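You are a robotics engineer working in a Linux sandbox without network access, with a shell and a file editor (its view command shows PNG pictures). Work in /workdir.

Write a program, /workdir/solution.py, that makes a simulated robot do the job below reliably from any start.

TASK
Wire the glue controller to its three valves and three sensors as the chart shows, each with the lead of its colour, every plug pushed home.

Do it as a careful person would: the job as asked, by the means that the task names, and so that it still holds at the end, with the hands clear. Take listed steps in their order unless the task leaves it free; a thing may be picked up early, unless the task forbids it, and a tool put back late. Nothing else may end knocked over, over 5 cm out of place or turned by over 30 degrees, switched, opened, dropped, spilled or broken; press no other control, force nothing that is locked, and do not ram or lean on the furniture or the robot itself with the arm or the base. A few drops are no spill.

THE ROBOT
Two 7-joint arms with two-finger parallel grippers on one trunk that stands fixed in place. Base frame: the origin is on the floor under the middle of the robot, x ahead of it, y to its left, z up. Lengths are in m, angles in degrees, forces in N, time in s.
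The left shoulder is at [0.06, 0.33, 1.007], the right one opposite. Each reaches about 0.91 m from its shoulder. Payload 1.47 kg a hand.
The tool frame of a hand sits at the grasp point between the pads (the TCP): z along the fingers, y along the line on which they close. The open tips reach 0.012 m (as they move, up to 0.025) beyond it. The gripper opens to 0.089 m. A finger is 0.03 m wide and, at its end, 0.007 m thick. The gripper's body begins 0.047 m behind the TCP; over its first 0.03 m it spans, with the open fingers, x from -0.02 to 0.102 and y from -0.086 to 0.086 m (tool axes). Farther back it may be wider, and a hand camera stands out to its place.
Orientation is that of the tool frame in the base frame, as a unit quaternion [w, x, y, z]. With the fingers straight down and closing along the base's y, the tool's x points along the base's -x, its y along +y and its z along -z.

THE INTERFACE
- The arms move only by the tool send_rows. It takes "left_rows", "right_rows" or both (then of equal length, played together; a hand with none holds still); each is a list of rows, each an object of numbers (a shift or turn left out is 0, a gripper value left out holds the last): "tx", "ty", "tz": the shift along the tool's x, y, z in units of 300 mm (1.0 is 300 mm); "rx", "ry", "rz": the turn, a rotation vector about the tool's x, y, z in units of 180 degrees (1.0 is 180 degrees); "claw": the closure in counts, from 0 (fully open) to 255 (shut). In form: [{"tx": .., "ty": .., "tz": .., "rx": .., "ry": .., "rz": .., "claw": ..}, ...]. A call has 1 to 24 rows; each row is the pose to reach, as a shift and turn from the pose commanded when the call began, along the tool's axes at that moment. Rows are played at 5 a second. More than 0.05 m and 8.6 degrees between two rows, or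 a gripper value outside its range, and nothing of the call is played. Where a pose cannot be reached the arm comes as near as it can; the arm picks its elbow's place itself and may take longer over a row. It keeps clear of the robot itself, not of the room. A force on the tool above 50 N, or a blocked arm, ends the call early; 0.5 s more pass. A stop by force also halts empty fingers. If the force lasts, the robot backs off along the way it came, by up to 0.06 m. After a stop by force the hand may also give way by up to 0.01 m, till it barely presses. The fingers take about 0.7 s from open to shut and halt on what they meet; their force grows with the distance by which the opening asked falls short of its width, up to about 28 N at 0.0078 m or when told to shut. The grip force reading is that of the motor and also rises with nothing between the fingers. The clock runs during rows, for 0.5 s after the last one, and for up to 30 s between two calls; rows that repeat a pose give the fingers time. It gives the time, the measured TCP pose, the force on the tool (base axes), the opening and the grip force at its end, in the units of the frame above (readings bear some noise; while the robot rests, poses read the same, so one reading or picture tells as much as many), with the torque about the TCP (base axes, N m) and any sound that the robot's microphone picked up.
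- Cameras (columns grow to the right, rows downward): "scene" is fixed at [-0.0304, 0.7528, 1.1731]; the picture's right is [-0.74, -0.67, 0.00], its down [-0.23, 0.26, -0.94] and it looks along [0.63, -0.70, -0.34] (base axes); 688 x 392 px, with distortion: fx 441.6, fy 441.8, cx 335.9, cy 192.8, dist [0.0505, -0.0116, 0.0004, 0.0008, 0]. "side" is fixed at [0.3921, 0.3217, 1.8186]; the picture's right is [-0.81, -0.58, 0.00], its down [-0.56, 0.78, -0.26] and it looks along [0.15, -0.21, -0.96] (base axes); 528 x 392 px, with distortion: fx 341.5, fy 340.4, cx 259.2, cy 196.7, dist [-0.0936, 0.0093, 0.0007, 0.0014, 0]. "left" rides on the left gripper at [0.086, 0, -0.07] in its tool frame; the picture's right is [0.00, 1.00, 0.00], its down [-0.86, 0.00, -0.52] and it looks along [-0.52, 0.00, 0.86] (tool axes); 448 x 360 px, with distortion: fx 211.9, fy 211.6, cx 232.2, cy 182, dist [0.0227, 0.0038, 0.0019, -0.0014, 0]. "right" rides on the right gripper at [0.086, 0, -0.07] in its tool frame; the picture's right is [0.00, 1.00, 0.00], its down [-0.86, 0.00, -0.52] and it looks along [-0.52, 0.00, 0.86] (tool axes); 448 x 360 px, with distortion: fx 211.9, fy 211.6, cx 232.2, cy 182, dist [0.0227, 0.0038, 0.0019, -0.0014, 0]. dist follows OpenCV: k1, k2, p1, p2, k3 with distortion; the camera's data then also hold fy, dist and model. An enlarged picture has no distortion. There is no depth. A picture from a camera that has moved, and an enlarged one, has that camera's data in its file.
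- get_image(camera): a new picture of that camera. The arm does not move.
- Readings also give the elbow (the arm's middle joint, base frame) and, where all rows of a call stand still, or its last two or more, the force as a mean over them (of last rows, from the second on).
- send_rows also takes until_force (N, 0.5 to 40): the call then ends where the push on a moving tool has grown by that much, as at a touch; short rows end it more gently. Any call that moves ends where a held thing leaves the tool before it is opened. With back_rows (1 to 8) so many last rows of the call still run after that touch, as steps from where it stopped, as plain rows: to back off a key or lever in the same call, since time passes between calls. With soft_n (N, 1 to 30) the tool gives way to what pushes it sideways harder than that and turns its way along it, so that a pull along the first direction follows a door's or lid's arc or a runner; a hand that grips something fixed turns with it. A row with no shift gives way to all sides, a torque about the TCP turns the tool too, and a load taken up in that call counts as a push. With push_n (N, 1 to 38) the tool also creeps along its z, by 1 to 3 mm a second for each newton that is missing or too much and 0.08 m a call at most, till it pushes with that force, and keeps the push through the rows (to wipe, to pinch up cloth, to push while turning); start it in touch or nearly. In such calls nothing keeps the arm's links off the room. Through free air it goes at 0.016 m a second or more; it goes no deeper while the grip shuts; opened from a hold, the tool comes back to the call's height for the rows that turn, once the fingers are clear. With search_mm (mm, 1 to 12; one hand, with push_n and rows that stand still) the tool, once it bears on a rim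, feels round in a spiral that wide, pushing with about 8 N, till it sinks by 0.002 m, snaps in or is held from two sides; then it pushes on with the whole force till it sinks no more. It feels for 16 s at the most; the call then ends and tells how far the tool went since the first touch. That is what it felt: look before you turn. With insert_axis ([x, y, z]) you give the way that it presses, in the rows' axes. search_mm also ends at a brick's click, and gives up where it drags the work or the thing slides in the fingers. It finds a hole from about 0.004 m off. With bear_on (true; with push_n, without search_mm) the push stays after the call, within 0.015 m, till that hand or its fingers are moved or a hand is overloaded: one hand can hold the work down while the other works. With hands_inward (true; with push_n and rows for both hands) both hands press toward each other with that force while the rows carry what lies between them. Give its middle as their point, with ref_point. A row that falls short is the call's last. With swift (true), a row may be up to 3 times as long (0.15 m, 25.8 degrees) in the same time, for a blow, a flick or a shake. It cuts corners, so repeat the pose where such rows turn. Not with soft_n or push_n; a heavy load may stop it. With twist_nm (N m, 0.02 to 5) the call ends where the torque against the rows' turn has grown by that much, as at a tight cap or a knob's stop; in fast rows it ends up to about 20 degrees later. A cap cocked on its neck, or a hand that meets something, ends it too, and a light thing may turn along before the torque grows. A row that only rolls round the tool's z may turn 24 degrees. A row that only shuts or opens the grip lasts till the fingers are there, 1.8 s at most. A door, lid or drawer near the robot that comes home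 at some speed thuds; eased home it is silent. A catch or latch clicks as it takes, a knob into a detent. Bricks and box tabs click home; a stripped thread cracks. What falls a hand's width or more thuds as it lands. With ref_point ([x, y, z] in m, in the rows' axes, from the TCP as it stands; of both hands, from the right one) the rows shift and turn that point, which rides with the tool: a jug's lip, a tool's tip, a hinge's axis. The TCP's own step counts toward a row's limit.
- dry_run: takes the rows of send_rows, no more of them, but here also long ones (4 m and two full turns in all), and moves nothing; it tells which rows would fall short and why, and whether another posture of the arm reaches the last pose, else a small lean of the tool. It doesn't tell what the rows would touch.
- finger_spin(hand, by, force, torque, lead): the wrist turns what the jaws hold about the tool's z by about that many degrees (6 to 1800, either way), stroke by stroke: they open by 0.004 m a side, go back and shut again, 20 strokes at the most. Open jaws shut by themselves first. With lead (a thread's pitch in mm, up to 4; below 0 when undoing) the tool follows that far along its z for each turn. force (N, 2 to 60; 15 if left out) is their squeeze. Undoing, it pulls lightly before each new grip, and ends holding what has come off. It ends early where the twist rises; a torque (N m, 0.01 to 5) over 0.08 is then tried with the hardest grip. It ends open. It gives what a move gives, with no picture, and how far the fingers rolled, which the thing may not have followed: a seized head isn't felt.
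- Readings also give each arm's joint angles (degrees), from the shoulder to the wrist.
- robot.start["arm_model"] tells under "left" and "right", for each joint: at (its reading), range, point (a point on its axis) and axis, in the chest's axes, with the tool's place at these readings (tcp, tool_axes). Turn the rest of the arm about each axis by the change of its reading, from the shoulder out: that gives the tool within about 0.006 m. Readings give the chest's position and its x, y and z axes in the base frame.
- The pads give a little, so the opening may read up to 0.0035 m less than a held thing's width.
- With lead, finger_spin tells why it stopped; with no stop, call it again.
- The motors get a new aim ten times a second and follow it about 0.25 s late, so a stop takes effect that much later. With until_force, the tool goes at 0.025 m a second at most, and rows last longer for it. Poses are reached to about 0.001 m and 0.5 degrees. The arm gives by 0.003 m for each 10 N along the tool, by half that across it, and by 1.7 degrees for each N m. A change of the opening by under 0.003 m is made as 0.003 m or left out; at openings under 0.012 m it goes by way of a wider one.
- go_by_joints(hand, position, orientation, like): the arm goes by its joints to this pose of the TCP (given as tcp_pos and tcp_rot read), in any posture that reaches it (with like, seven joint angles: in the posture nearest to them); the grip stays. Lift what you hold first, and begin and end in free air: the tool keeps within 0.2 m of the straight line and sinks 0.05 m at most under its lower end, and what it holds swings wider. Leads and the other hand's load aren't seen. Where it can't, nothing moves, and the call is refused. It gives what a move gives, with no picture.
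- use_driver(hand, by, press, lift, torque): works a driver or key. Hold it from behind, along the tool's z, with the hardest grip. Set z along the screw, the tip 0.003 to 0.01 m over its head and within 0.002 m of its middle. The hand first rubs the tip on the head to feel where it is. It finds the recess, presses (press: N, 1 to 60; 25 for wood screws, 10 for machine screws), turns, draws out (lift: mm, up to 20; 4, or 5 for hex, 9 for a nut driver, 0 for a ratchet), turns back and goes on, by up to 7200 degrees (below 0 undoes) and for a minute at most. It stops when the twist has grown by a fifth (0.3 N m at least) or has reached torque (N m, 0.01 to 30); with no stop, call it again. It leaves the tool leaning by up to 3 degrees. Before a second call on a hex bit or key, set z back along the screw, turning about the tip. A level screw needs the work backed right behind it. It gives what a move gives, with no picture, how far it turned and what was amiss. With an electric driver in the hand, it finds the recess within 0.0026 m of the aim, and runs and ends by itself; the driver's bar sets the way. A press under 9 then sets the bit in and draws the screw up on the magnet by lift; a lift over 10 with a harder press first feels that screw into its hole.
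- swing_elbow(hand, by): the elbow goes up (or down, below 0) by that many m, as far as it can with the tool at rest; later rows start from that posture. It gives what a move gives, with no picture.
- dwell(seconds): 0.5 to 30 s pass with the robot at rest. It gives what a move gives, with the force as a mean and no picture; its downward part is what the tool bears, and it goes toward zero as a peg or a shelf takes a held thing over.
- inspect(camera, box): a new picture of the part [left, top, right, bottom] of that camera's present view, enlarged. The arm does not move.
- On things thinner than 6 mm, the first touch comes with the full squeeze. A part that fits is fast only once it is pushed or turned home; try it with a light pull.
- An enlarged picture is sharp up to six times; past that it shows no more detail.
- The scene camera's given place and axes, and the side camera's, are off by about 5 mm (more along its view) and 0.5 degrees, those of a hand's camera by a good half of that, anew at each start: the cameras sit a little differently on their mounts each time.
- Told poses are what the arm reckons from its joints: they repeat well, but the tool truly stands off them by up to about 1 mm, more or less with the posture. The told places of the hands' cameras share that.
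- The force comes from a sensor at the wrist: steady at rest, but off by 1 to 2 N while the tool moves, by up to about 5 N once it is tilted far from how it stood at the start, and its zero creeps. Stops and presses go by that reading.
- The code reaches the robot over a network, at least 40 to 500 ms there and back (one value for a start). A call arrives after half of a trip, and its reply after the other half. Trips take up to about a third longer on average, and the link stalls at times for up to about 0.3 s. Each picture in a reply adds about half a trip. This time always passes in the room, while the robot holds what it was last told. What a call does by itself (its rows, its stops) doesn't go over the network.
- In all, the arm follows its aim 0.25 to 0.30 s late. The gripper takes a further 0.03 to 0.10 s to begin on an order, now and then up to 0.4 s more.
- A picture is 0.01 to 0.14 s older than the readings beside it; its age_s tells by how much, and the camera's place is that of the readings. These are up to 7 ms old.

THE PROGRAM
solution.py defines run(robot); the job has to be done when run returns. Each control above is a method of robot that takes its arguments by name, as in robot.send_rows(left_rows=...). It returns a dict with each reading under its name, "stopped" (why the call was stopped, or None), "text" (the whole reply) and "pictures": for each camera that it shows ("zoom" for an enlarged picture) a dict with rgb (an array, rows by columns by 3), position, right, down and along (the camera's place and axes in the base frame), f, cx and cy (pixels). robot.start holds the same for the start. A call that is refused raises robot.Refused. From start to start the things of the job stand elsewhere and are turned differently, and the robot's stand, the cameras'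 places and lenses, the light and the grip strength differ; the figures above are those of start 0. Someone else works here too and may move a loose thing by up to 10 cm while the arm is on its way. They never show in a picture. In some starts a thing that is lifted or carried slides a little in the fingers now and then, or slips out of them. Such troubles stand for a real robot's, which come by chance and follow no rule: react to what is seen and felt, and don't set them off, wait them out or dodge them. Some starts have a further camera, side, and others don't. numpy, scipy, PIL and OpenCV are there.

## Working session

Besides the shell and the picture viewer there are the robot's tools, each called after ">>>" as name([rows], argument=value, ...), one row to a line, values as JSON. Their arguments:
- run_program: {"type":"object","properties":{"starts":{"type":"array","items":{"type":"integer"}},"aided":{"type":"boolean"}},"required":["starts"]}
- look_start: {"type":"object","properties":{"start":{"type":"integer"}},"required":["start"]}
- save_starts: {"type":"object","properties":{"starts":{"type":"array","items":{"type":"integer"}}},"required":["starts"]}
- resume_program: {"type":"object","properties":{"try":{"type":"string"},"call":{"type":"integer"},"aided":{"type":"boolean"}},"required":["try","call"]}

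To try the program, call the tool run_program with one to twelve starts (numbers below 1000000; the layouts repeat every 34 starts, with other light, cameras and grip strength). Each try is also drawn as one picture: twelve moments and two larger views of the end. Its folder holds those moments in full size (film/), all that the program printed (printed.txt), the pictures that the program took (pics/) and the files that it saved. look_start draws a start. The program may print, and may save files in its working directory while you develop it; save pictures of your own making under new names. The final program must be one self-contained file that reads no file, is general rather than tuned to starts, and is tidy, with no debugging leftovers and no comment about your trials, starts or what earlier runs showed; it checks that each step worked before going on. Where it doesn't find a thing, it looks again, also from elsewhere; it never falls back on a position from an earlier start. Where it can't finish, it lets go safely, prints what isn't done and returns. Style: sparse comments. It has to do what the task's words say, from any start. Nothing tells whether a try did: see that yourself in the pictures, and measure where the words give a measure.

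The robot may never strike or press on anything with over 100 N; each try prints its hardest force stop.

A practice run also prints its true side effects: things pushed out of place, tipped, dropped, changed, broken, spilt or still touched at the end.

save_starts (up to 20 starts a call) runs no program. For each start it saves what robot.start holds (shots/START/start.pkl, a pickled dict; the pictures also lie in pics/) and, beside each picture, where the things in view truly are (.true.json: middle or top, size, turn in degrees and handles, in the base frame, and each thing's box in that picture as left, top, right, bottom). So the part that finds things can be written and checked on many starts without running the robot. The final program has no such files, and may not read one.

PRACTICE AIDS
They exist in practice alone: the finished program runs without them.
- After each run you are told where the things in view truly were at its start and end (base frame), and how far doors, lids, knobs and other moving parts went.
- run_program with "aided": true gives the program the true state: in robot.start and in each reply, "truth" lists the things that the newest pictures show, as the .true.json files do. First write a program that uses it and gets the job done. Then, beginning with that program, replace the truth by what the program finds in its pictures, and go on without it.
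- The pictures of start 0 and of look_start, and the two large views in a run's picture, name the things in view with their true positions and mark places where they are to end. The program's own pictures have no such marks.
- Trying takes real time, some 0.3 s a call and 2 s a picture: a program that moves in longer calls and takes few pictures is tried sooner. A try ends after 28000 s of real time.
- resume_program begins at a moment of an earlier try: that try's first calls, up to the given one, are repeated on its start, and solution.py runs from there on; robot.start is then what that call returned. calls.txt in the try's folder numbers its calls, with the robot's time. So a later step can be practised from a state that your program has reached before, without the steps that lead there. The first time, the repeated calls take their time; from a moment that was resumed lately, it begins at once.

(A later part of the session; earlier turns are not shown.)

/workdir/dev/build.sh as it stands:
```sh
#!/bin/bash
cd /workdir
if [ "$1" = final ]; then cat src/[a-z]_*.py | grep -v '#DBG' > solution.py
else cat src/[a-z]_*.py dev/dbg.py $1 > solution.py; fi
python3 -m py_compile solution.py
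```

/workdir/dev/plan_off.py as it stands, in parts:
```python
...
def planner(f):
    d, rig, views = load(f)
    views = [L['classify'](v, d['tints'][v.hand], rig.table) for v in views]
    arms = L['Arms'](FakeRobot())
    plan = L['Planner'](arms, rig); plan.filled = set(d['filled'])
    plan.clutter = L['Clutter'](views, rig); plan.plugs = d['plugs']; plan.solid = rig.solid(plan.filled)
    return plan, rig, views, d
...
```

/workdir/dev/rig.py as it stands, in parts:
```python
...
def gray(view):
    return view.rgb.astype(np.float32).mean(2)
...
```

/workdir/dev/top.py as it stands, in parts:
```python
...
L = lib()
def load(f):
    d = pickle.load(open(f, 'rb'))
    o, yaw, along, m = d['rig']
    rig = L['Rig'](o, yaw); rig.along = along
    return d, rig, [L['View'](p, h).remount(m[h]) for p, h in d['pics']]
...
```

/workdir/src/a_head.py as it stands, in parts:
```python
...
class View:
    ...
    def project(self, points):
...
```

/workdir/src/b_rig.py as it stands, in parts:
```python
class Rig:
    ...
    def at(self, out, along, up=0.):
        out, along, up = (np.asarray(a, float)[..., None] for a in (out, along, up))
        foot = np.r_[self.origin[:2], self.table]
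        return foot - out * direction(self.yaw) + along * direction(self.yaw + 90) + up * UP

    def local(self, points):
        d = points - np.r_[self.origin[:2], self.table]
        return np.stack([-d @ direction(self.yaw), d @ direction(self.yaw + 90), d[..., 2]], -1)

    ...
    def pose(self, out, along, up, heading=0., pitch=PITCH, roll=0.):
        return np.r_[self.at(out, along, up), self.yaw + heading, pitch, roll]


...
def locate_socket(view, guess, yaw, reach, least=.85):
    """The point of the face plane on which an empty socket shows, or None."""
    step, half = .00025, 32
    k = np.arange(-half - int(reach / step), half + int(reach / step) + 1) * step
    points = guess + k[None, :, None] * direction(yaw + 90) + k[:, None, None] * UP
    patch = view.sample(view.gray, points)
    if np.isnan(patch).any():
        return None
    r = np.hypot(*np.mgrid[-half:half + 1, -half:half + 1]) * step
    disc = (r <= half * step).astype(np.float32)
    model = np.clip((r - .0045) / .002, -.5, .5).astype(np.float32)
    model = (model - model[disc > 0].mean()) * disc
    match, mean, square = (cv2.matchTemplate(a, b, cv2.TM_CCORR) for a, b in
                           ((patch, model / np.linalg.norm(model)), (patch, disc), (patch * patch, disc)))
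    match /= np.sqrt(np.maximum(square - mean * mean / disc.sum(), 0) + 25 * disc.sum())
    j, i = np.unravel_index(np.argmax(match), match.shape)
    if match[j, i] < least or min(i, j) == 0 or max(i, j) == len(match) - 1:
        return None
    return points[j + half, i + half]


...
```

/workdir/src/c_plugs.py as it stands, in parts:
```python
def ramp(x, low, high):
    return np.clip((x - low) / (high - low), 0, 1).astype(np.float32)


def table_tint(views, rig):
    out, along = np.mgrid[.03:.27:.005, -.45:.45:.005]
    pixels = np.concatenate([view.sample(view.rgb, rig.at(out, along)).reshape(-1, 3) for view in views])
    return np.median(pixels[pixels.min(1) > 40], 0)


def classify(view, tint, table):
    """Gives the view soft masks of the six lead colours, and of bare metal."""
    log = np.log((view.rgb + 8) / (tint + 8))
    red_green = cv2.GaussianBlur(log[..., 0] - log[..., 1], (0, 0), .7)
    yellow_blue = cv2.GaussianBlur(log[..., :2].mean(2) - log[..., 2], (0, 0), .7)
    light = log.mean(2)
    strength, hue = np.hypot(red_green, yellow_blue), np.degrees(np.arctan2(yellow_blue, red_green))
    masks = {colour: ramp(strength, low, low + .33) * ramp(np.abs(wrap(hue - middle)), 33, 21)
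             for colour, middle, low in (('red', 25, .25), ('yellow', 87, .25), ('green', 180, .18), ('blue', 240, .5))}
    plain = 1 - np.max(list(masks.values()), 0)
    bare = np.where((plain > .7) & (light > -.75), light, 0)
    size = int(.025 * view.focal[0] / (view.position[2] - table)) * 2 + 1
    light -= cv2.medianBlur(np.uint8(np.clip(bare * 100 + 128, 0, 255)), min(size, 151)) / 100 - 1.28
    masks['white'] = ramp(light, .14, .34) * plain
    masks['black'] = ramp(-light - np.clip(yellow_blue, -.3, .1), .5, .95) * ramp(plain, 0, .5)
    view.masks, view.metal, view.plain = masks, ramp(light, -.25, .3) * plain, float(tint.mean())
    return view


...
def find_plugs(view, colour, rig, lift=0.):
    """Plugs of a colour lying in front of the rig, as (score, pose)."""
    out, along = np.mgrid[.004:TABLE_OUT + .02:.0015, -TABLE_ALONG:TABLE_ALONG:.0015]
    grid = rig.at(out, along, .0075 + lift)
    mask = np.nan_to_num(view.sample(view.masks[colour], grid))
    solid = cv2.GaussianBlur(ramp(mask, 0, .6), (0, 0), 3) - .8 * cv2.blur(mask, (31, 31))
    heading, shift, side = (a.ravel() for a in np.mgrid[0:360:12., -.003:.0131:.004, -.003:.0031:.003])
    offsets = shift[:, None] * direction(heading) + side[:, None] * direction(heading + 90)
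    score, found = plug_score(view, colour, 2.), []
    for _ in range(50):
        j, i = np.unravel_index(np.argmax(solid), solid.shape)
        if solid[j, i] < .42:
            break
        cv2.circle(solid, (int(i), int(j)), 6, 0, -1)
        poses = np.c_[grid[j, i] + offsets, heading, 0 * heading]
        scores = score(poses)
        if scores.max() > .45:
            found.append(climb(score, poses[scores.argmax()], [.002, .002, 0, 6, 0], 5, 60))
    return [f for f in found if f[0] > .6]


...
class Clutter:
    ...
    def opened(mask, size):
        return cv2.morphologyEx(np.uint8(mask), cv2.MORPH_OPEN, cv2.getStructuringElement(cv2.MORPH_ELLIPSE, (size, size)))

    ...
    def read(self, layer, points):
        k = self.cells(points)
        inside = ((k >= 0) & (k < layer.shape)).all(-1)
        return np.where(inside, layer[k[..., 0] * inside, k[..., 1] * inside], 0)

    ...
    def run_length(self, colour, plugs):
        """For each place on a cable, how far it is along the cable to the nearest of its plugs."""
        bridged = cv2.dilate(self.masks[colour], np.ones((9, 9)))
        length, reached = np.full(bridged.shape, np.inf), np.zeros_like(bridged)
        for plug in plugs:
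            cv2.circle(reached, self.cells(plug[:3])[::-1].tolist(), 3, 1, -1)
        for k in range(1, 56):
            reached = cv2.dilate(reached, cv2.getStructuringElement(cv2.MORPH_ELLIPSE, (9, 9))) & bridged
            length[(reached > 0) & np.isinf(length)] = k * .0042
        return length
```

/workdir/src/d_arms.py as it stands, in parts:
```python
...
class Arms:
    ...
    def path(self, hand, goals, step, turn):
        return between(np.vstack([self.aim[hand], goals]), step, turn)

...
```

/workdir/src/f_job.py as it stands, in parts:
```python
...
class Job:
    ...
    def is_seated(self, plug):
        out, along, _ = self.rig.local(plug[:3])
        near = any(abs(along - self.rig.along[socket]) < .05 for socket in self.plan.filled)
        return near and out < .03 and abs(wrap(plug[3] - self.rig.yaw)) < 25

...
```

```bash
cd /workdir; cat src/f_job.py; cat dev/dbg.py
```

```text
POSTURE = (20, -35, 0, 142, 0, 52, 20)
VIEWPOINTS = ((.245, .26), (.21, .19), (.27, .33))
SEARCH = [(0, 0)] + [(r * np.sin(a), r * np.cos(a)) for r, n in ((.0022, 6),) for a in np.arange(n) * 2 * np.pi / n]


class Job:
    def __init__(self, robot):
        self.arms = Arms(robot)
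        self.rig = self.plan = self.rig_views = self.held = None
        self.tints, self.seats = {}, {}

    def find_rig(self):
        arms = self.arms
        views = [camera for camera, _ in arms.cameras.values()]
        for x, y, z in ((.44, -.03, 1.), (.5, .08, 1.04), (.4, -.12, 1.08)):
            arms.move({hand: np.array([x, y + .25 * side, z, 0, 45, 0]) for hand, side in SIDE.items()})
            views += [arms.look(hand, box) for hand in SIDE for box in ([0, 0, 250, 200], [198, 0, 448, 200])]
            rig = find_rig(views)
            if rig is None:
                continue
            for out, along, heading, roll in ((.17, .16, 0, -30), (.17, .33, 0, 30), (.16, .27, -70, 0)):
                arms.move({hand: rig.pose(out, side * along, .17, side * heading, PITCH, side * roll) for hand, side in SIDE.items()})
                views += [arms.look(hand) for hand in SIDE]
            mounts, seen = calibrate(rig, views)
            if len(seen) >= 10:
                self.rig, self.plan, self.rig_views, arms.mounts = rig, Planner(arms, rig), views, mounts
                return True
        return False

    def feel_table(self):
        """Touches a bare spot with each hand, and sets the rig's height and the cameras by it."""
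        arms, rig, clutter = self.arms, self.rig, self.plan.clutter
        heights = []
        for hand, side in SIDE.items():
            out, along = np.mgrid[.1:.22:.005, .12:.42:.005].reshape(2, -1)
            spots = rig.at(out, side * along, .0075)
            spot = spots[np.argmax(np.minimum(clutter.read(clutter.space[None], spots), 30) - 20 * np.abs(along - .25))]
            resting = Grip(shift=13).pose(posed(spot, rig.yaw, 0))
            arms.move({hand: shifted(resting, .012 * UP)}, opening=.02)
            if arms.move({hand: shifted(resting, -.014 * UP)}, step=.002, until_force=4):
                heights.append(arms.measured(hand)[2] - resting[2] + rig.table + .0015)
            dbg('touch', hand, np.array(heights), rig.table, arms.force(hand))  #DBG
            arms.move({hand: shifted(resting, .1 * UP)})
        if heights:
            arms.mounts, _ = calibrate(rig, self.rig_views, np.mean(heights))
        dbg('rig', rig.origin, rig.yaw, arms.mounts['left'] * 1e3, arms.mounts['right'] * 1e3)  #DBG

    def survey(self, viewpoint=0):
        """Looks over the table with both hands, for the loose plugs and the cables."""
        arms, rig, plan = self.arms, self.rig, self.plan
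        out, along = VIEWPOINTS[viewpoint % len(VIEWPOINTS)]
        arms.move({hand: rig.pose(out, side * along, .3, 0, 22) for hand, side in SIDE.items()}, opening=.0888)
        views = []
        for hand in SIDE:
            arms.unwind(hand, POSTURE)
        for hand in SIDE:
            tiles = [arms.look(hand, box) for box in ([0, 0, 268, 215], [180, 0, 448, 215])]
            self.tints[hand] = table_tint(tiles, rig)
            views += [classify(tile, self.tints[hand], rig.table) for tile in tiles]
        for socket in list(plan.filled):
            if any(locate_socket(view, rig.socket(socket), rig.yaw, .005) is not None for view in views):
                dbg('EMPTY', socket)  #DBG
                plan.filled.remove(socket)
        plan.clutter, plan.solid, plan.plugs = Clutter(views, rig), rig.solid(plan.filled), {}
        for colour in filter(plan.free_sockets, CHART):
            loose, found = len(plan.free_sockets(colour)), []
            for lift in (0, .025):
                if len(found) < loose:
                    found += [f for view in views for f in find_plugs(view, colour, rig, lift)]
                    found = [f for f in distinct(found) if not self.is_seated(f[1])]
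            plan.plugs[colour] = [pose for _, pose in found[:loose]]
        dbg_survey(self, views)  #DBG

    def is_seated(self, plug):
        out, along, _ = self.rig.local(plug[:3])
        near = any(abs(along - self.rig.along[socket]) < .05 for socket in self.plan.filled)
        return near and out < .03 and abs(wrap(plug[3] - self.rig.yaw)) < 25

    def hover(self, step, spot, sideways=0.):
        hand, other = step.hand, OTHER[step.hand]
        self.arms.move({hand: self.plan.above(spot, sideways), other: self.plan.parking(other)}, opening=.029)
        return classify(self.arms.look(hand, [107, 2, 357, 202]), self.tints[hand], self.rig.table)

    def measure_plug(self, step):
        """Measures the plug from two places above it; gives the last view and its pose, or no pose if it is gone."""
        rig, plug, sightings = self.rig, step.spot, []
        outward = (self.arms.shoulders[step.hand] - plug[:3]) @ direction(plug[3] + 90)
        for sideways in (.06 * np.sign(outward), 0):
            view, found = self.hover(step, plug, sideways), []
            for lift in (0, .02, .04):
                found = found or [p for _, p in distinct(find_plugs(view, step.colour, rig, lift))
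                                  if span(p - plug) < .03 and abs(wrap(p[3] - plug[3])) < 30]
            if not found:
                dbg('not found at hover', sideways)  #DBG
                return view, []
            seen = min(found, key=lambda p: span(p - plug))
            plug = posed(seen[:3], plug[3] + wrap(seen[3] - plug[3]), 0)
            sightings.append((view, seen[:3]))
        free = posed(crossing([(view.position, point) for view, point in sightings]), plug[3], 0)
        for gap, spread in ((2., [.001, .001, .002, 2, 8]), (.9, [.0005, .0005, .001, 1, 3])):
            scores = [plug_score(view, step.colour, gap) for view, _ in sightings]
            score, free = climb(lambda poses: sum(s(poses) for s in scores) / 2, free, spread)
        dbg_plug(self, 'hover %.2f' % score, step.colour, free)  #DBG
        height = free[2] - rig.table
        if score < .5 or not -.008 < height < .07:
            return view, []
        if height < .0135 and abs(free[4]) < 5.5:
            ray = free[:3] - view.position
            free = posed(free[:3] + ray * (.0075 - height) / ray[2], free[3], 0)
        free[2] = max(free[2], rig.table + .0075)
        return view, [free]

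    def examine(self, step):
        """Looks at the spot from close by, and settles on a grip; false if there is no good one."""
        grips = CABLE_GRIPS if step.beyond else PLUG_GRIPS
        view, spots = (self.hover(step, step.spot), []) if step.beyond else self.measure_plug(step)
        out, along, _ = self.rig.local(step.spot[:3])
        clutter = Clutter([view], self.rig, ((out - .08, out + .08), (along - .08, along + .08)))
        if step.beyond:
            for spot in clutter.cables(step.colour, 5):
                turn = wrap(2 * (spot[3] - step.spot[3])) / 2
                if span(spot - step.spot) < .025 and abs(turn) < 35:
                    spots.append(posed(spot[:3], step.spot[3] + turn, 0))
        choices = [(*self.plan.choose_grip(step.hand, step.colour, spot, grips, clutter, True), spot) for spot in spots]
        cost, grip, spot = min(choices, key=lambda c: c[0] + 20 * span(c[2] - step.spot), default=(np.inf, None, None))
        dbg_grip(self, step, view, cost, grip, spot)  #DBG
        if cost > step.allowance:
            return False
        step.spot, step.grip = spot, grip
        return True

    def pick(self, step):
        arms, hand, grip = self.arms, step.hand, step.grip
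        pose, start = grip.pose(step.spot), grip.pose(step.spot, .06)
        while not self.plan.is_clear(start, .003, .03) and start[2] < self.rig.table + .2:
            start[2] += .01
        stopped = arms.move({hand: [start, grip.pose(step.spot, .022)]}, opening=grip.opening * 1e-3, step=.025)
        stopped = stopped or arms.move({hand: pose}, step=.005, until_force=5)
        off = arms.measured(hand) - pose
        if off[2] < (.003 if step.beyond else .0055 - grip.lift * 5e-4) and span(off) < .004:
            arms.move({hand: shifted(arms.aim[hand], .0007 * bool(stopped) * UP)}, opening=0)
            dbg('closed', arms.width(hand), 'short', off[2], bool(stopped))  #DBG
            if grip.widths[0] < arms.width(hand) < grip.widths[1]:
                centre = [.013 - grip.shift * 1e-3, 0, -.0232 - grip.lift * 1e-3 - max(off[2], 0)]
                self.held = frame(0, PITCH, 0).T @ np.array([centre, [1, 0, 0]]).T
                return True
        dbg('pick failed', off, stopped)  #DBG
        self.let_go(hand, grip.opening * 1e-3, start)
        return False

    def let_go(self, hand, opening, leave):
        self.arms.move({hand: self.arms.aim[hand]}, opening=max(opening, self.arms.width(hand) + .004))
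        self.arms.move({hand: leave}, step=.025)

    def holds(self, hand):
        return self.arms.width(hand) > .002

    def carry(self, step):
        """Lifts a lead clear of the others and lays it out anew on the way to the goal; false if it caught or slipped."""
        arms, plan, hand = self.arms, self.plan, step.hand
        up, across, down = plan.route(step)
        if arms.move({hand: up}, until_force=min(5 + 4 * plan.snags[step.colour], 25)):
            if self.holds(hand):
                dbg('SNAG', arms.force(hand))  #DBG
                plan.snags[step.colour] += 1
                plan.missed_grips.append((step.grip, step.spot))
                arms.move({hand: (arms.aim[hand] + up[0]) / 2}, step=.02)
            return False
        dbg_hang(self, step, 'risen', across)  #DBG
        if across is not None and (arms.glide(hand, across) or arms.move({hand: down}, step=.022)):
            return False
        return self.holds(hand)

    def set_down(self, hand, opening):
        arms, rig = self.arms, self.rig
        x, y, z, heading, _, _ = arms.aim[hand]
        low = np.array([x, y, rig.table + .031, heading, PITCH, 0])
        while not self.plan.is_clear(low, .005):
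            low = shifted(low, -.01 * direction(rig.yaw))
        arms.move({hand: [np.r_[low[:2], z, low[3:]], low]}, step=.02, until_force=4)
        self.let_go(hand, opening, shifted(low, .09 * UP))

    def put_back(self, step):
        """Lays down a plug that would not go in."""
        step.socket, step.spot = None, self.held_plug(step.hand)
        self.plan.aim_goal(step)
        self.carry(step)

    def held_plug(self, hand):
        pose = self.arms.measured(hand)
        centre, axis = (frame(*pose[3:]) @ self.held).T
        return posed(pose[:3] + centre, bearing(axis), np.degrees(np.arcsin(axis[2])))

    def sight(self, step, doubt):
        """Measures the held plug and its socket with both cameras; gives the socket's place, or None.
        doubt is by how many degrees the plug may have tipped in the fingers."""
        arms, rig, hand = self.arms, self.rig, step.hand
        expected, socket = self.held_plug(hand), rig.socket(step.socket)
        corners = np.array(list(product((-.016, .016), repeat=3)))
        points = np.r_[socket + corners * [.3, 1, 1], expected[:3] + .02 * direction(*expected[3:]) + corners]
        own, side = views = [classify(arms.look_at(h, points), self.tints[h], rig.table) for h in (hand, OTHER[hand])]
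        seen = [locate_socket(view, socket, rig.yaw, .007, .75) for view in views]
        if seen[0] is not None:
            ray = seen[0] - own.position
            socket = own.position + ray * (socket[2] - own.position[2]) / ray[2]
        if seen[1] is not None:
            ray, off = unit(seen[1] - side.position), socket - side.position
            side.position = side.position + off - ray * (off @ ray)
        plug = expected
        for gap, spread, count in ((1.8, [.004, .0007, .003, 0, 6], 400), (.8, [.001, .0004, .001, 0, 3], 150),
                                   (.3, [.0003, .0002, .0003, 0, 1.5], 150)):
            scores = [nose_score(view, plug, gap) for view in views]
            _, plug = climb(lambda poses: sum(s(poses) for s in scores), plug, spread, 12, count)
        fits = [float(s(plug[None])[0]) for s in scores]
        dbg_sight(self, step, views, plug, expected, socket, seen, fits)  #DBG
        if min(fits) < .12:
            return None
        tipped = plug[4] - expected[4]
        axis = direction(plug[3], plug[4] - tipped * np.exp(-(tipped / 6) ** 2) * 4 / (4 + doubt ** 2))
        centre, pose = plug[:3] + .022 * (direction(*plug[3:]) - axis), arms.measured(hand)
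        self.held = frame(*pose[3:]).T @ np.array([centre - pose[:3], axis]).T
        return socket

    def aligned(self, nose, roll, dip=1.):
        """The hand's pose that puts the middle of the held plug's nose at a point, dipping by a few degrees."""
        centre, axis = self.held.T
        pitch = np.degrees(np.arctan2(axis[2], axis[0])) - dip
        return posed(nose - frame(self.rig.yaw, pitch, roll) @ (centre + .022 * axis), self.rig.yaw, pitch, roll)

    def giving(self, force, most):
        """A short shift that gives way to side forces, and goes on toward a push of 23 N."""
        ahead = direction(self.rig.yaw)
        push = -force @ ahead
        return .0003 * (force + push * ahead) + ahead * np.clip((23 - push) * .0004, 0, most)

    def push(self, hand, socket, roll):
        """Pushes the held plug in by short steps; tells how it ended."""
        arms, ahead = self.arms, direction(self.rig.yaw)
        near = self.aligned(socket - .009 * ahead, roll)
        arms.settle(hand, near)
        arms.heard, zero, nose = '', arms.force(hand), socket - .001 * ahead
        dips = [1., 4., -2., 7.]
        for _ in range(20):
            arms.move({hand: self.aligned(nose, roll, dips[0])}, step=.003, turn=1.5, hold=1, pressing=True)
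            force, plug = arms.force(hand) - zero, self.held_plug(hand)
            push, depth = -force @ ahead, (plug[:3] + .027 * direction(*plug[3:]) - socket) @ ahead
            dbg('   push %.1f mm' % (depth * 1e3), force.round(1), dips[0], arms.heard)  #DBG
            if 'snap' in arms.heard:
                arms.move({hand: shifted(arms.aim[hand], .0003 * force)}, pressing=True)
                return 'home'
            jammed = push > 20.5 or depth > .0125
            if push > 12 and depth < .003 or jammed and len(dips) == 1:
                break
            nose, dips = nose + self.giving(force, 0 if jammed else .002), dips[int(jammed):]
        arms.move({hand: shifted(arms.aim[hand], (near - arms.aim[hand])[:3] @ ahead * ahead)}, step=.004, pressing=True)
        return 'rim' if depth < .003 else 'stuck'

    def off_seat(self, seat):
        return shifted(seat, .05 * UP - .025 * direction(self.rig.yaw))

    def press_home(self, socket):
        """Takes a seated plug as it was left, and pushes it once more."""
        arms, (hand, seat) = self.arms, self.seats[socket]
        other, above = OTHER[hand], shifted(self.off_seat(seat), .04 * UP)
        arms.move({hand: above, other: self.plan.parking(other)}, opening=.026)
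        arms.move({hand: shifted(seat, (self.off_seat(seat) - seat)[:3] * .6)}, step=.02)
        arms.move({hand: seat}, step=.008, until_force=6)
        zero, arms.heard = arms.force(hand), ''
        if arms.arrived(hand, seat):
            arms.move({hand: seat}, opening=0)
            for _ in range(9):
                force = arms.force(hand) - zero
                dbg('   press', socket, force.round(1), arms.width(hand), ((arms.measured(hand) - seat)[:3] * 1e3).round(1), arms.heard)  #DBG
                if -force @ direction(self.rig.yaw) > 18.5 or arms.width(hand) < .012:
                    break
                arms.move({hand: shifted(arms.aim[hand], self.giving(force, .003))}, step=.003, hold=1, pressing=True)
            arms.move({hand: shifted(arms.aim[hand], .00035 * force)}, step=.004, pressing=True)
        self.let_go(hand, .026, [self.off_seat(seat), above])

    def plug_in(self, step):
        arms, rig, plan, hand = self.arms, self.rig, self.plan, step.hand
        roll, side = plan.socket_roll(hand, step.socket), -SIDE[hand]
        standoff = plan.socket_pose(step.socket, STANDOFF, roll)
        arms.move({OTHER[hand]: rig.pose(.16, rig.along[step.socket] + side * .29, .15, 0, PITCH, -side * 30)})
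        for doubt in (1, 3, 3):
            arms.move({hand: standoff}, step=.015)
            socket = self.sight(step, doubt) if self.holds(hand) and arms.arrived(hand, standoff) else None
            if socket is None:
                return False
            home = self.aligned(socket + .005 * direction(rig.yaw), roll)
            if abs(home[4] - PITCH) > 13 or room(home, .016, rig.solid(())) < .001:
                dbg('held askew', home, room(home, .016, rig.solid(())))  #DBG
                return False
            for across, up in SEARCH if doubt > 1 else SEARCH[:1]:
                ended = self.push(hand, socket + across * direction(rig.yaw + 90) + up * UP, roll)
                dbg('PUSH', step.socket, ended)  #DBG
                if ended != 'rim' or not self.holds(hand):
                    break
            if ended == 'home':
                plan.filled.add(step.socket)
                self.seats[step.socket] = hand, arms.measured(hand)
                self.let_go(hand, .025, self.off_seat(arms.aim[hand]))
                return True
        arms.move({hand: standoff}, step=.015)
        return False

    def do(self, step):
        """Does a step; true if a plug went home."""
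        plan, hand, planned = self.plan, step.hand, step.spot
        dbg_step(self, step)  #DBG
        if not self.examine(step) or not self.pick(step):
            plan.missed_grips.append((step.grip, planned))
            return False
        if step.grip.rough and step.socket:
            step.socket = None
            plan.aim_goal(step)
        if self.carry(step) and step.socket:
            if self.plug_in(step):
                return True
            plan.missed_sockets.append((hand, step.socket))
            if self.holds(hand):
                self.put_back(step)
        if self.holds(hand):
            plan.used_places.append((step.colour, self.arms.aim[hand][:3]))
            self.set_down(hand, step.grip.opening * 1e-3)
        return False

    def run(self):
        if not self.find_rig():
            return
        self.survey()
        self.feel_table()
        plan, fruitless, pressed = self.plan, 0, False
        for _ in range(48):
            self.survey(fruitless // 2)
            if len(plan.filled) == len(PATTERN) and not pressed:
                dbg_tops(self)  #DBG
                for socket in PATTERN:
                    self.press_home(socket)
                dbg_tops(self)  #DBG
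                pressed = True
                continue
            if len(plan.filled) == len(PATTERN) or fruitless > 15:
                break
            pressed = False
            step = next(filter(plan.can_do, plan.steps()[:25]), None)
            done = step and self.do(step)
            fruitless = 0 if done else fruitless + 1
            if step:
                plan.idle_steps[step.colour] = 0 if done else plan.idle_steps[step.colour] + 1


def run(robot):
    job = Job(robot)
    job.run()
    missing = [socket for socket in PATTERN if socket not in job.plan.filled]
    print('Not plugged: ' + ', '.join(missing) if missing else 'All twelve plugs are home.')




import pickle, os
np.set_printoptions(suppress=True, precision=4, linewidth=200)
LOG = open('log.txt', 'w')
STATE = {'n': 0, 'truth': [], 'clock': 0, 'calls': 0}
def dbg(*a):
    print('[%d %.0f]' % (STATE['calls'], STATE['clock']), *[('%.4f' % x if isinstance(x, float) else x) for x in a], file=LOG, flush=True)
def dbg_move(arms, paths, k):
    r = arms.reply
    for h, path in paths.items():
        q = path[k:k + 24][-1]; e = (arms.measured(h) - q) * [1e3, 1e3, 1e3, 1, 1, 1]
        dbg('   mv', h[0], q.round(3).tolist(), 'err', e.round(1).tolist() if np.abs(e).max() > 1.6 else '', 'F', r[h + '_force'], 'w', r[h + '_grip_width'], np.round(r[h + '_joint angles']).astype(int).tolist(), (r['stopped'] or '')[:90], r.get('heard') or '')
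def true_near(colour, p):
    T = [t for t in STATE['truth'] if t['name'] == colour + ' plug']
    if not T: return 'no truth'
    t = min(T, key=lambda t: np.linalg.norm(np.array(t['centre']) - p[:3]))
    return 'true-est %s tilt %d' % (((np.array(t['centre']) - p[:3]) * 1e3).round(1).tolist(), t['tilt'] - 90)
def dbg_plug(job, tag, colour, p):
    dbg(tag, job.rig.local(p[:3]), p[3:].round(1), true_near(colour, p))
def keep(name, job, views, **more):
    STATE['n'] += 1
    pickle.dump(dict(pics=[(v.raw, v.hand) for v in views], rig=(job.rig.origin, job.rig.yaw, job.rig.along, job.arms.mounts), tints=job.tints, filled=set(job.plan.filled), truth=STATE['truth'], **more), open('%03d_%s.pkl' % (STATE['calls'], name), 'wb'))
def dbg_survey(job, views):
    keep('map', job, views, plugs=job.plan.plugs)
    dbg('MAP', ' '.join('%s:%s' % (c[:3], ','.join('(%.0f %.0f %.0f)' % (*job.rig.local(p[:3])[:2] * 1e3, wrap(p[3])) for p in P)) for c, P in job.plan.plugs.items()))
def dbg_sight(job, step, views, plug, expected, socket, seen, fits):
    keep('sight', job, views, plug=plug, expected=expected, socket=step.socket, colour=step.colour)
    dbg('sight est-exp', ((plug - expected) * [1e3, 1e3, 1e3, 1, 1]).round(1), 'tilt %.1f' % plug[4], 'socket', ((socket - job.rig.socket(step.socket)) * 1e3).round(1), [s is not None for s in seen], np.round(fits, 2), true_near(step.colour, plug))
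def loc(job, p):
    return '-' if p is None else '(%.0f %.0f %.0f)' % (*job.rig.local(p[:3])[:2] * 1e3, p[3])
def gname(g):
    return None if g is None else 'sh%d li%g ro%g op%d%s' % (g.shift, g.lift, g.roll, g.opening, ' rough' * g.rough)
LIMIT = 99
def dbg_step(job, s):
    STATE['steps'] = STATE.get('steps', 0) + 1
    if STATE['steps'] > LIMIT: raise SystemError('step limit')
    dbg('STEP', s.colour, s.hand, 'cost %.1f' % s.cost, loc(job, s.spot), gname(s.grip), 'beyond %.2f%s' % (s.beyond, ' back' * int(s.backward)), '->', s.socket or loc(job, s.goal), 'landing', loc(job, s.landing))
def dbg_grip(job, step, view, cost, grip, spot):
    keep('hover', job, [view], spot=spot, colour=step.colour)
    dbg('grip %.1f' % cost, gname(grip), loc(job, spot))
def dbg_hang(job, step, tag, across):
    if across is None or not HANG_PICS: return
    r = job.arms.robot.get_image(camera='scene'); pose = job.arms.measured(step.hand)
    T = [(np.array(t['centre']) - pose[:3]) for t in STATE['truth'] if t['name'] == step.colour + ' plug']
    dbg('hang', tag, 'pitch %.0f' % pose[4], [(np.array([d @ direction(pose[3]), d @ direction(pose[3] + 90), d[2]]) * 1e3).round().tolist() for d in T])
def dbg_tops(job):
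    views = []
    for a in (.063, .29):
        if a < .1:
            for h, side in SIDE.items():
                job.arms.move({h: job.rig.pose(.075, side * a, .16), OTHER[h]: job.plan.parking(OTHER[h])}, opening=.03)
                views.append(job.arms.look_at(h, job.rig.at([[-.01], [.05]], side * a + np.array([-.06, .06]), .052).reshape(-1, 3)))
        else:
            job.arms.move({h: job.rig.pose(.075, side * a, .16) for h, side in SIDE.items()})
            views += [job.arms.look_at(h, job.rig.at([[-.01], [.05]], side * a + np.array([-.1, .1]), .052).reshape(-1, 3)) for h, side in SIDE.items()]
    keep('tops', job, views)
HANG_PICS = False
_view_init = View.__init__
def _init(self, picture, hand):
    _view_init(self, picture, hand); self.raw = picture
View.__init__ = _init
class Spy:
    def __init__(s, robot): s._r = robot
    def __getattr__(s, name):
        a = getattr(s._r, name)
        if name in ('start', 'Refused'): return a
        def f(**k):
            r = a(**k); STATE['calls'] += 1
            if r.get('truth'): STATE['truth'] = r['truth']
            if 'clock' in r: STATE['clock'] = r['clock']
            return r
        return f
_run = run
def run(robot):
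    try: _run(Spy(robot))
    except Exception:
        import traceback; dbg(traceback.format_exc()); print(traceback.format_exc()[-600:])
```

```bash
cd /workdir; cat dev/top.py dev/plan_off.py dev/resume.py dev/depth.py; ls runs/018_start9 | head -30; python3 dev/top.py runs/018_start9 /tmp/a.png 30
```

```text
"""top.py run_dir out.png [call numbers...] : the surveys as seen from above"""
import sys, glob, pickle, os
import numpy as np, cv2
sys.path.insert(0, '/workdir/dev')
from data import lib
L = lib()
def load(f):
    d = pickle.load(open(f, 'rb'))
    o, yaw, along, m = d['rig']
    rig = L['Rig'](o, yaw); rig.along = along
    return d, rig, [L['View'](p, h).remount(m[h]) for p, h in d['pics']]
def top(f, step=.0016, A=.52):
    d, rig, views = load(f)
    out, along = np.mgrid[-.03:.34:step, A:-A:-step]
    grid = rig.at(out, along, .004)
    img = np.zeros(out.shape + (3,), np.float32); best = np.zeros(out.shape)
    for v in views:
        s = v.sample(cv2.GaussianBlur(v.rgb, (0, 0), .7), grid)
        w = L['unit'](v.position - grid)[..., 2] * ~np.isnan(s[..., 0])
        img = np.where((w > best)[..., None], s, img); best = np.maximum(w, best)
    img = np.ascontiguousarray(np.clip(img * 150 / np.median(img.max(2)), 0, 255).astype(np.uint8)[..., ::-1])
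    for c, P in d.get('plugs', {}).items():
        for p in P:
            u, a, _ = rig.local(p[:3] + .034 * L['direction'](p[3]))
            cv2.circle(img, (int((A - a) / step), int((u + .03) / step)), 2, (255, 0, 255), -1)
    cv2.putText(img, os.path.basename(f)[:3], (3, 14), 0, .5, (0, 255, 255), 1)
    return img
if __name__ == '__main__':
    from mont import mont
    files = sorted(glob.glob(sys.argv[1] + '/*_map.pkl'), key=lambda f: int(os.path.basename(f).split('_')[0]))
    if len(sys.argv) > 3: files = [f for f in files if os.path.basename(f).split('_')[0].lstrip('0') in sys.argv[3:]]
    else: files = files[1:13]
    mont([top(f) for f in files], sys.argv[2], 2)
"""plan_off.py map.pkl ... : the planner's best steps, offline"""
import sys, time, pickle
import numpy as np
sys.path.insert(0, '/workdir/dev')
from top import load, L
np.set_printoptions(suppress=True, precision=3, linewidth=200)
L['dbg'] = lambda *a: None
class FakeRobot:
    start = pickle.load(open('/workdir/shots/0/start.pkl', 'rb'))
def planner(f):
    d, rig, views = load(f)
    views = [L['classify'](v, d['tints'][v.hand], rig.table) for v in views]
    arms = L['Arms'](FakeRobot())
    plan = L['Planner'](arms, rig); plan.filled = set(d['filled'])
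    plan.clutter = L['Clutter'](views, rig); plan.plugs = d['plugs']; plan.solid = rig.solid(plan.filled)
    return plan, rig, views, d
def loc(rig, p):
    return '-' if p is None else '(%.0f %.0f %.0f)' % (*rig.local(p[:3])[:2] * 1e3, p[3])
def gname(g):
    return None if g is None else 'sh%d li%g ro%g op%d%s' % (g.shift, g.lift, g.roll, g.opening, ' rough' * g.rough)
if __name__ == '__main__':
    for f in sys.argv[1:]:
        t = time.time(); plan, rig, views, d = planner(f); t1 = time.time()
        S = plan.steps(); t2 = time.time()
        print(f, 'load %.1f plan %.1f' % (t1 - t, t2 - t1), 'x', rig.origin, plan.filled)
        print('  ', ' '.join('%s:%s' % (c, ','.join(loc(rig, p) for p in P)) for c, P in plan.plugs.items()))
        for s in S[:6]:
            print('   ', s.colour, s.hand, 'cost %.1f' % s.cost, loc(rig, s.spot), gname(s.grip), 'beyond %.2f%s' % (s.beyond, ' back' * int(s.backward)), '->', s.socket or loc(rig, s.goal), 'landing', loc(rig, s.landing))
        up, ac, down = plan.route(S[0])
        for p in up + [ac] * (ac is not None) + down: print('      ', rig.local(p[:3]), p[3:].round(), 'spare %.3f' % plan.arms.spare_reach(S[0].hand, p), 'room %.3f' % L['room'](p, .02, plan.solid))
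"""resume.py map.pkl [extra.py] : builds solution.py so that it goes on from that survey"""
import sys, pickle, subprocess
import numpy as np
d = pickle.load(open(sys.argv[1], 'rb')); o, yaw, along, m = d['rig']
code = f'''
def _find_rig(self):
    self.rig = Rig({o.tolist()}, {float(yaw)}); self.rig.along = { {k: float(v) for k, v in along.items()} }
    self.arms.mounts = {{h: np.array(v) for h, v in { {k: v.tolist() for k, v in m.items()} }.items()}}
    self.plan = Planner(self.arms, self.rig); self.plan.filled = set({sorted(d['filled'])})
    return True
Job.find_rig = _find_rig
Job.feel_table = lambda self: None
_arms_init = Arms.__init__
def _ainit(self, robot):
    pics = {{}}
    for h in SIDE:
        r = robot.get_image(camera=h); pics[h] = r['pictures'][h]
    robot.start = dict(robot.send_rows(left_rows=[{{'tx': 0}}]), pictures=pics)
    robot.start.setdefault('chest position', [0, 0, 1.0069])
    _arms_init(self, robot)
    for h in SIDE: self.aim[h] = self.measured(h, 0)
    self.cameras = {{h: (View(pics[h], h), self.aim[h]) for h in SIDE}}
Arms.__init__ = _ainit
'''
if len(sys.argv) > 2: code += open(sys.argv[2]).read()
open('/tmp/resume_extra.py', 'w').write(code)
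subprocess.run(['/workdir/dev/build.sh', '/tmp/resume_extra.py'])
"""depth.py run_dir... : how far the seated plugs stand out, over time"""
import sys, glob, os, pickle
import numpy as np
sys.path.insert(0, '/workdir/dev')
from data import lib
L = lib()
for run in sys.argv[1:]:
    last = {}; out = []
    for f in sorted(glob.glob(run + '/*_map.pkl'), key=lambda f: int(os.path.basename(f).split('_')[0])):
        d = pickle.load(open(f, 'rb')); o, yaw, along, m = d['rig']
        rig = L['Rig'](o, yaw); rig.along = along
        face = np.round((o[0] - .0315) / .05) * .05 + .0315
        for t in d['truth']:
            if 'plug' in t['name']:
                c = np.array(t['centre']); u, a, z = rig.local(c)
                s = min(along, key=lambda n: abs(along[n] - a))
                if abs(z - .052) < .01 and u < .04 and abs(along[s] - a) < .006:
                    v = round((face - c[0]) * 1e3 - 16.7, 1)
                    if abs(v - last.get(s, 0)) > .9: out.append('%s %s %.1f' % (os.path.basename(f)[:3], s, v)); last[s] = v
    print(run, out)
019_map.pkl
030_map.pkl
035_hover.pkl
046_sight.pkl
063_map.pkl
068_hover.pkl
077_sight.pkl
095_map.pkl
100_hover.pkl
111_sight.pkl
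128_map.pkl
131_hover.pkl
146_map.pkl
151_hover.pkl
156_map.pkl
161_hover.pkl
172_sight.pkl
188_map.pkl
193_hover.pkl
202_sight.pkl
219_map.pkl
222_hover.pkl
236_map.pkl
241_hover.pkl
250_sight.pkl
266_map.pkl
271_hover.pkl
282_sight.pkl
302_map.pkl
307_hover.pkl
```

View /tmp/a.png

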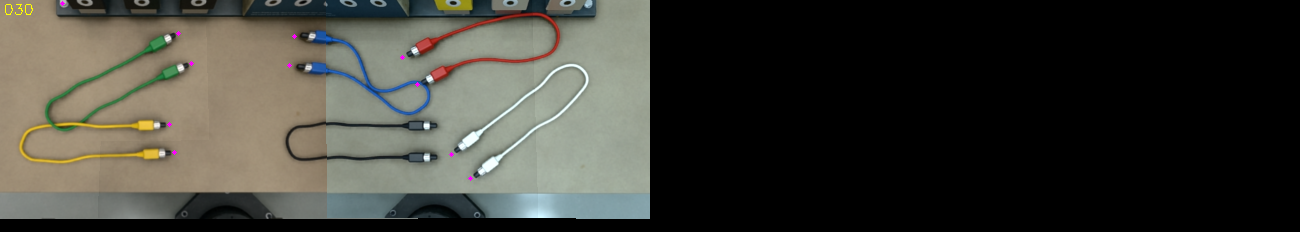

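```bash
cd /workdir; dev/build.sh; cat dev/data.py; cat > /tmp/t1.py <<'E'
import sys; sys.path.insert(0,'/workdir/dev')
from plan_off import *
import cv2
plan, rig, views, d = planner(sys.argv[1])
ims=[]
for v in views:
    uv=v.project(rig.at(.2,-.15,.0075)).astype(int)
    if 40<uv[0]<v.gray.shape[1]-40 and 40<uv[1]<v.gray.shape[0]-40:
        sl=np.s_[max(uv[1]-60,0):uv[1]+60, max(uv[0]-60,0):uv[0]+60]
        a=v.rgb[sl]; b=np.dstack([v.masks['black'][sl]]*3)*255; c=np.dstack([v.masks['blue'][sl]]*3)*255; e=np.dstack([v.metal[sl]]*3)*255
        ims.append(cv2.resize(np.hstack([a[...,::-1],b,c,e]),None,fx=3,fy=3,interpolation=cv2.INTER_NEAREST))
        print(v.hand, v.gray.shape, d['tints'][v.hand], v.rgb[uv[1]-25:uv[1]+25:4, uv[0]].round())
        print(L['find_plugs'](v,'black',rig))
w=min(i.shape[1] for i in ims)
cv2.imwrite('/tmp/a.png',np.vstack([i[:,:w] for i in ims]))
E
python3 /tmp/t1.py runs/018_start9/030_map.pkl
```

```text
import sys, glob, pickle, os
import numpy as np
def lib(*parts):
    ns = {}
    for p in parts or sorted(glob.glob('/workdir/src/[a-z]_*.py')):
        exec(compile(open(p).read(), p, 'exec'), ns)
    return ns
def old_store(L, s):
    """runs/010 data in the survey's form"""
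    import json, cv2
    f = f'/tmp/store010_{s}.pkl'
    if os.path.exists(f): return pickle.load(open(f, 'rb'))
    st = {}
    for n in 'rl0 rl1 rr0 rr1 ml0 ml1 mr0 mr1'.split():
        r = pickle.load(open(f'/workdir/runs/010_start{s}/{n}.pkl', 'rb'))
        st[n] = dict(pic=r['pictures']['zoom'], hand='left' if n[1] == 'l' else 'right', truth=r['truth'])
    for h in ('left', 'right'):
        p = json.load(open(f'/workdir/runs/010_start{s}/pics/000_{h}.json')); p['rgb'] = cv2.imread(f'/workdir/runs/010_start{s}/pics/000_{h}.png')[..., ::-1].copy()
        st['s' + h[0]] = dict(pic=p, hand=h)
    V = {n: L['View'](d['pic'], d['hand']) for n, d in st.items()}
    rig = L['find_rig']([V[n] for n in V if n[0] == 'r'])
    m, seen = L['calibrate'](rig, [V[n] for n in V if n[0] in 'rs'])
    st['rig'] = (rig.origin, rig.yaw, rig.along, m)
    pickle.dump(st, open(f, 'wb'))
    return st
def stores(L):
    for s in (4, 6, 9, 13, 14, 17, 19, 20, 21, 22): yield s, old_store(L, s)
    for f in sorted(glob.glob('/workdir/runs/012*/store.pkl')): yield int(f.split('start')[1].split('/')[0]), pickle.load(open(f, 'rb'))
def unpack(L, st):
    o, yaw, along, m = st['rig']
    rig = L['Rig'](o, yaw); rig.along = along
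    return rig, {n: L['View'](d['pic'], d['hand']).remount(m[d['hand']]) for n, d in st.items() if n != 'rig'}
def true_plugs(st, keys):
    T = {(t['name'].split()[0], tuple(t['centre'])) for n in keys for t in st[n]['truth'] if 'plug' in t['name']}
    return sorted(T)
right (358, 448) [146.171 153.255 139.48 ] [[ 73.  86.  94.]
 [  3.  13.  19.]
 [105. 110. 100.]
 [123. 129. 118.]
 [129. 136. 124.]
 [132. 140. 127.]
 [132. 139. 127.]
 [123. 130. 119.]
 [103. 108.  97.]
 [ 78.  82.  72.]
 [ 29.  41.  46.]
 [ 74.  87.  95.]
 [ 70.  84.  93.]]
[][ WARN:0@0.707] global loadsave.cpp:1063 imwrite_ Unsupported depth image for selected encoder is fallbacked to CV_8U.
```

View /tmp/a.png

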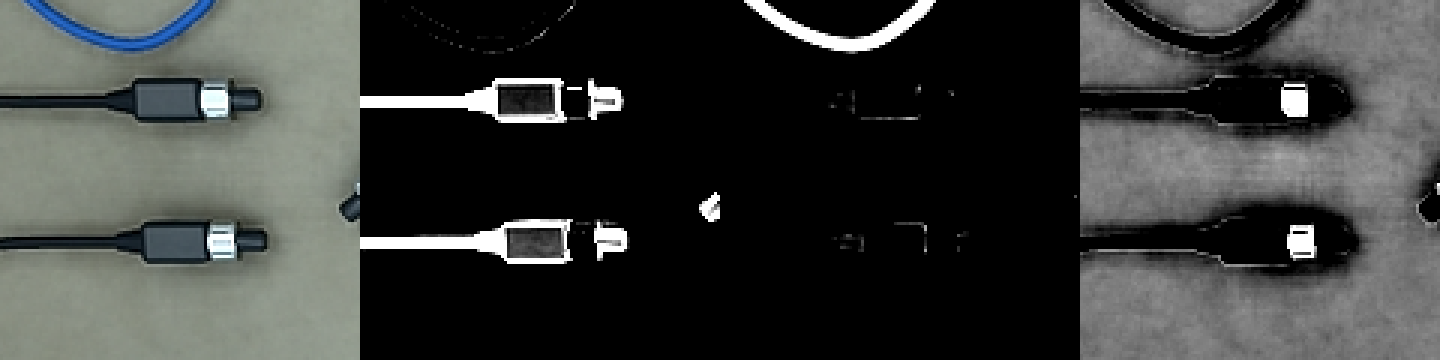

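```bash
cd /workdir; python3 - <<'E'
import re
p='src/c_plugs.py'; s=open(p).read()
old=s[s.index("    size = int(.025 * view.focal[0]"):s.index("    view.masks, view.metal")]
new='''    scale = view.focal[0] / (view.position[2] - table)
    light -= cv2.medianBlur(np.uint8(np.clip(bare * 100 + 128, 0, 255)), min(int(.025 * scale) * 2 + 1, 151)) / 100 - 1.28
    masks['white'] = ramp(light, .14, .34) * plain
    dark = (-light - np.clip(yellow_blue, -.3, .1)) * ramp(plain, 0, .5)
    outlined = cv2.morphologyEx(ramp(dark, .5, .95), cv2.MORPH_CLOSE, disc(int(.007 * scale) * 2 + 1))
    masks['black'] = np.maximum(ramp(dark, .5, .95), outlined * ramp(dark, .1, .3) * ramp(-yellow_blue, .06, .14))
'''
s=s.replace(old,new)
s=s.replace('''def table_tint(''','''def disc(size):
    return cv2.getStructuringElement(cv2.MORPH_ELLIPSE, (size, size))


def table_tint(''')
s=s.replace('''        return cv2.morphologyEx(np.uint8(mask), cv2.MORPH_OPEN, cv2.getStructuringElement(cv2.MORPH_ELLIPSE, (size, size)))''','''        return cv2.morphologyEx(np.uint8(mask), cv2.MORPH_OPEN, disc(size))''')
s=s.replace("cv2.dilate(reached, cv2.getStructuringElement(cv2.MORPH_ELLIPSE, (9, 9)))","cv2.dilate(reached, disc(9))")
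s=s.replace("    return [f for f in found if f[0] > .6]","    return [(score, pose) for score, pose in found if score > .6 and rig.local(pose[:3])[0] > .008]")
open(p,'w').write(s)
p='src/b_rig.py'; s=open(p).read()
s=s.replace("disc = (r <=","window = (r <=").replace("model[disc > 0].mean()) * disc","model[window > 0].mean()) * window").replace("(patch, disc), (patch * patch, disc)","(patch, window), (patch * patch, window)").replace("disc.sum()","window.sum()")
open(p,'w').write(s)
E
grep -n disc src/b_rig.py; python3 /tmp/t1.py runs/018_start9/030_map.pkl | tail -1
cat > dev/det.py <<'E'
"""det.py map.pkl... : plug detection against the truth"""
import sys, os
sys.path.insert(0,'/workdir/dev')
from top import load, L
import numpy as np
for f in sys.argv[1:]:
    d, rig, views = load(f)
    views=[L['classify'](v, d['tints'][v.hand], rig.table) for v in views]
    job=L['Job'].__new__(L['Job']); job.rig=rig
    class P: filled=d['filled']
    job.plan=P
    out=[]
    for c in L['CHART']:
        loose=len([s for s in L['CHART'][c] if s not in d['filled']])
        if not loose: continue
        found=[]
        for lift in (0,.025):
            if len(found)<loose:
                found+=[x for v in views for x in L['find_plugs'](v,c,rig,lift)]
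                found=[x for x in L['distinct'](found) if not job.is_seated(x[1])]
        T=[np.array(t['centre']) for t in d['truth'] if t['name']==c+' plug']
        if len(found)!=loose: out.append('%s %d/%d %s'%(c,len(found),loose,[(round(s,2),(rig.local(p[:3])[:2]*1e3).round().tolist()) for s,p in found]))
        elif min(s for s,p in found)<.75: out.append('%s low %.2f'%(c,min(s for s,p in found)))
        for s,p in found[:loose]:
            if T and min(L['span'](t-p[:3]) for t in T)>.012: out.append('%s off %.0f'%(c,1e3*min(L['span'](t-p[:3]) for t in T)))
    if out: print(f[5:],out,flush=True)
E
time python3 dev/det.py runs/018_start[039]/*_map.pkl > /tmp/d1.txt & python3 dev/det.py runs/018_start[45]/*_map.pkl > /tmp/d2.txt; wait; cat /tmp/d1.txt /tmp/d2.txt
```

```text
[(0.9890896168281325, array([  0.41 ,  -0.132,   0.747, 269.455,   0.   ])), (0.99, array([  0.461,  -0.132,   0.747, 269.995,   0.   ])), (0.9892064797435887, array([  0.411,  -0.132,   0.747, 269.082,   0.   ])), (0.99, array([  0.461,  -0.132,   0.747, 269.867,   0.   ])), (0.99, array([  0.461,  -0.132,   0.747, 270.172,   0.   ])), (0.9891943242610433, array([  0.411,  -0.132,   0.747, 269.183,   0.   ]))]
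018_start0/125_map.pkl ['black low 0.72']
018_start0/190_map.pkl ['black 1/2 [(0.73, [175.0, -80.0])]']
018_start0/326_map.pkl ['red 3/2 [(0.99, [141.0, -321.0]), (0.86, [98.0, 8.0]), (0.65, [160.0, -82.0])]', 'red off 16', 'black low 0.69']
018_start0/336_map.pkl ['red 4/2 [(0.97, [141.0, -322.0]), (0.93, [99.0, 13.0]), (0.72, [157.0, -85.0]), (0.71, [97.0, 42.0])]', 'black low 0.65']
018_start0/346_map.pkl ['red 4/2 [(0.98, [141.0, -322.0]), (0.94, [99.0, 13.0]), (0.73, [158.0, -84.0]), (0.69, [97.0, 41.0])]', 'black low 0.65']
018_start0/484_map.pkl ['black 0/1 []']
018_start0/501_map.pkl ['black 0/1 []']
018_start0/519_map.pkl ['black 0/1 []']
018_start0/527_map.pkl ['black 0/1 []']
018_start0/535_map.pkl ['black 0/1 []']
018_start0/545_map.pkl ['black 0/1 []']
018_start0/564_map.pkl ['black low 0.63']
018_start0/572_map.pkl ['black low 0.63']
018_start9/302_map.pkl ['white low 0.72']
018_start9/334_map.pkl ['white low 0.61']
018_start9/364_map.pkl ['white low 0.69']
018_start9/372_map.pkl ['white low 0.71']
018_start9/390_map.pkl ['red low 0.74', 'white 2/1 [(0.99, [211.0, -83.0]), (0.7, [9.0, -47.0])]']
018_start9/420_map.pkl ['red low 0.63']
018_start9/435_map.pkl ['red low 0.73']
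018_start4/185_map.pkl ['red low 0.70']
018_start4/217_map.pkl ['red low 0.70']
018_start4/250_map.pkl ['red low 0.72']
018_start4/282_map.pkl ['red low 0.69']
018_start4/312_map.pkl ['red low 0.73']
018_start4/363_map.pkl ['red low 0.69']
018_start4/377_map.pkl ['blue 3/2 [(0.94, [181.0, -3.0]), (0.93, [185.0, -25.0]), (0.9, [182.0, 19.0])]', 'blue off 20']
018_start5/318_map.pkl ['red 1/2 [(0.82, [77.0, -194.0])]']
018_start5/350_map.pkl ['red 1/2 [(0.87, [78.0, -188.0])]']
018_start5/381_map.pkl ['red 1/2 [(0.88, [78.0, -187.0])]']
018_start5/435_map.pkl ['red low 0.65']
018_start5/454_map.pkl ['red off 25']
018_start5/464_map.pkl ['red 2/1 [(0.85, [77.0, 112.0]), (0.83, [79.0, 68.0])]', 'red off 33']
018_start5/472_map.pkl ['red 2/1 [(0.87, [78.0, 112.0]), (0.83, [79.0, 68.0])]', 'red off 33']
018_start5/482_map.pkl ['red off 32']
018_start5/494_map.pkl ['red off 32'][ WARN:0@0.625] global loadsave.cpp:1063 imwrite_ Unsupported depth image for selected encoder is fallbacked to CV_8U.

real	0m48.140s
user	0m45.772s
sys	0m2.296s
```

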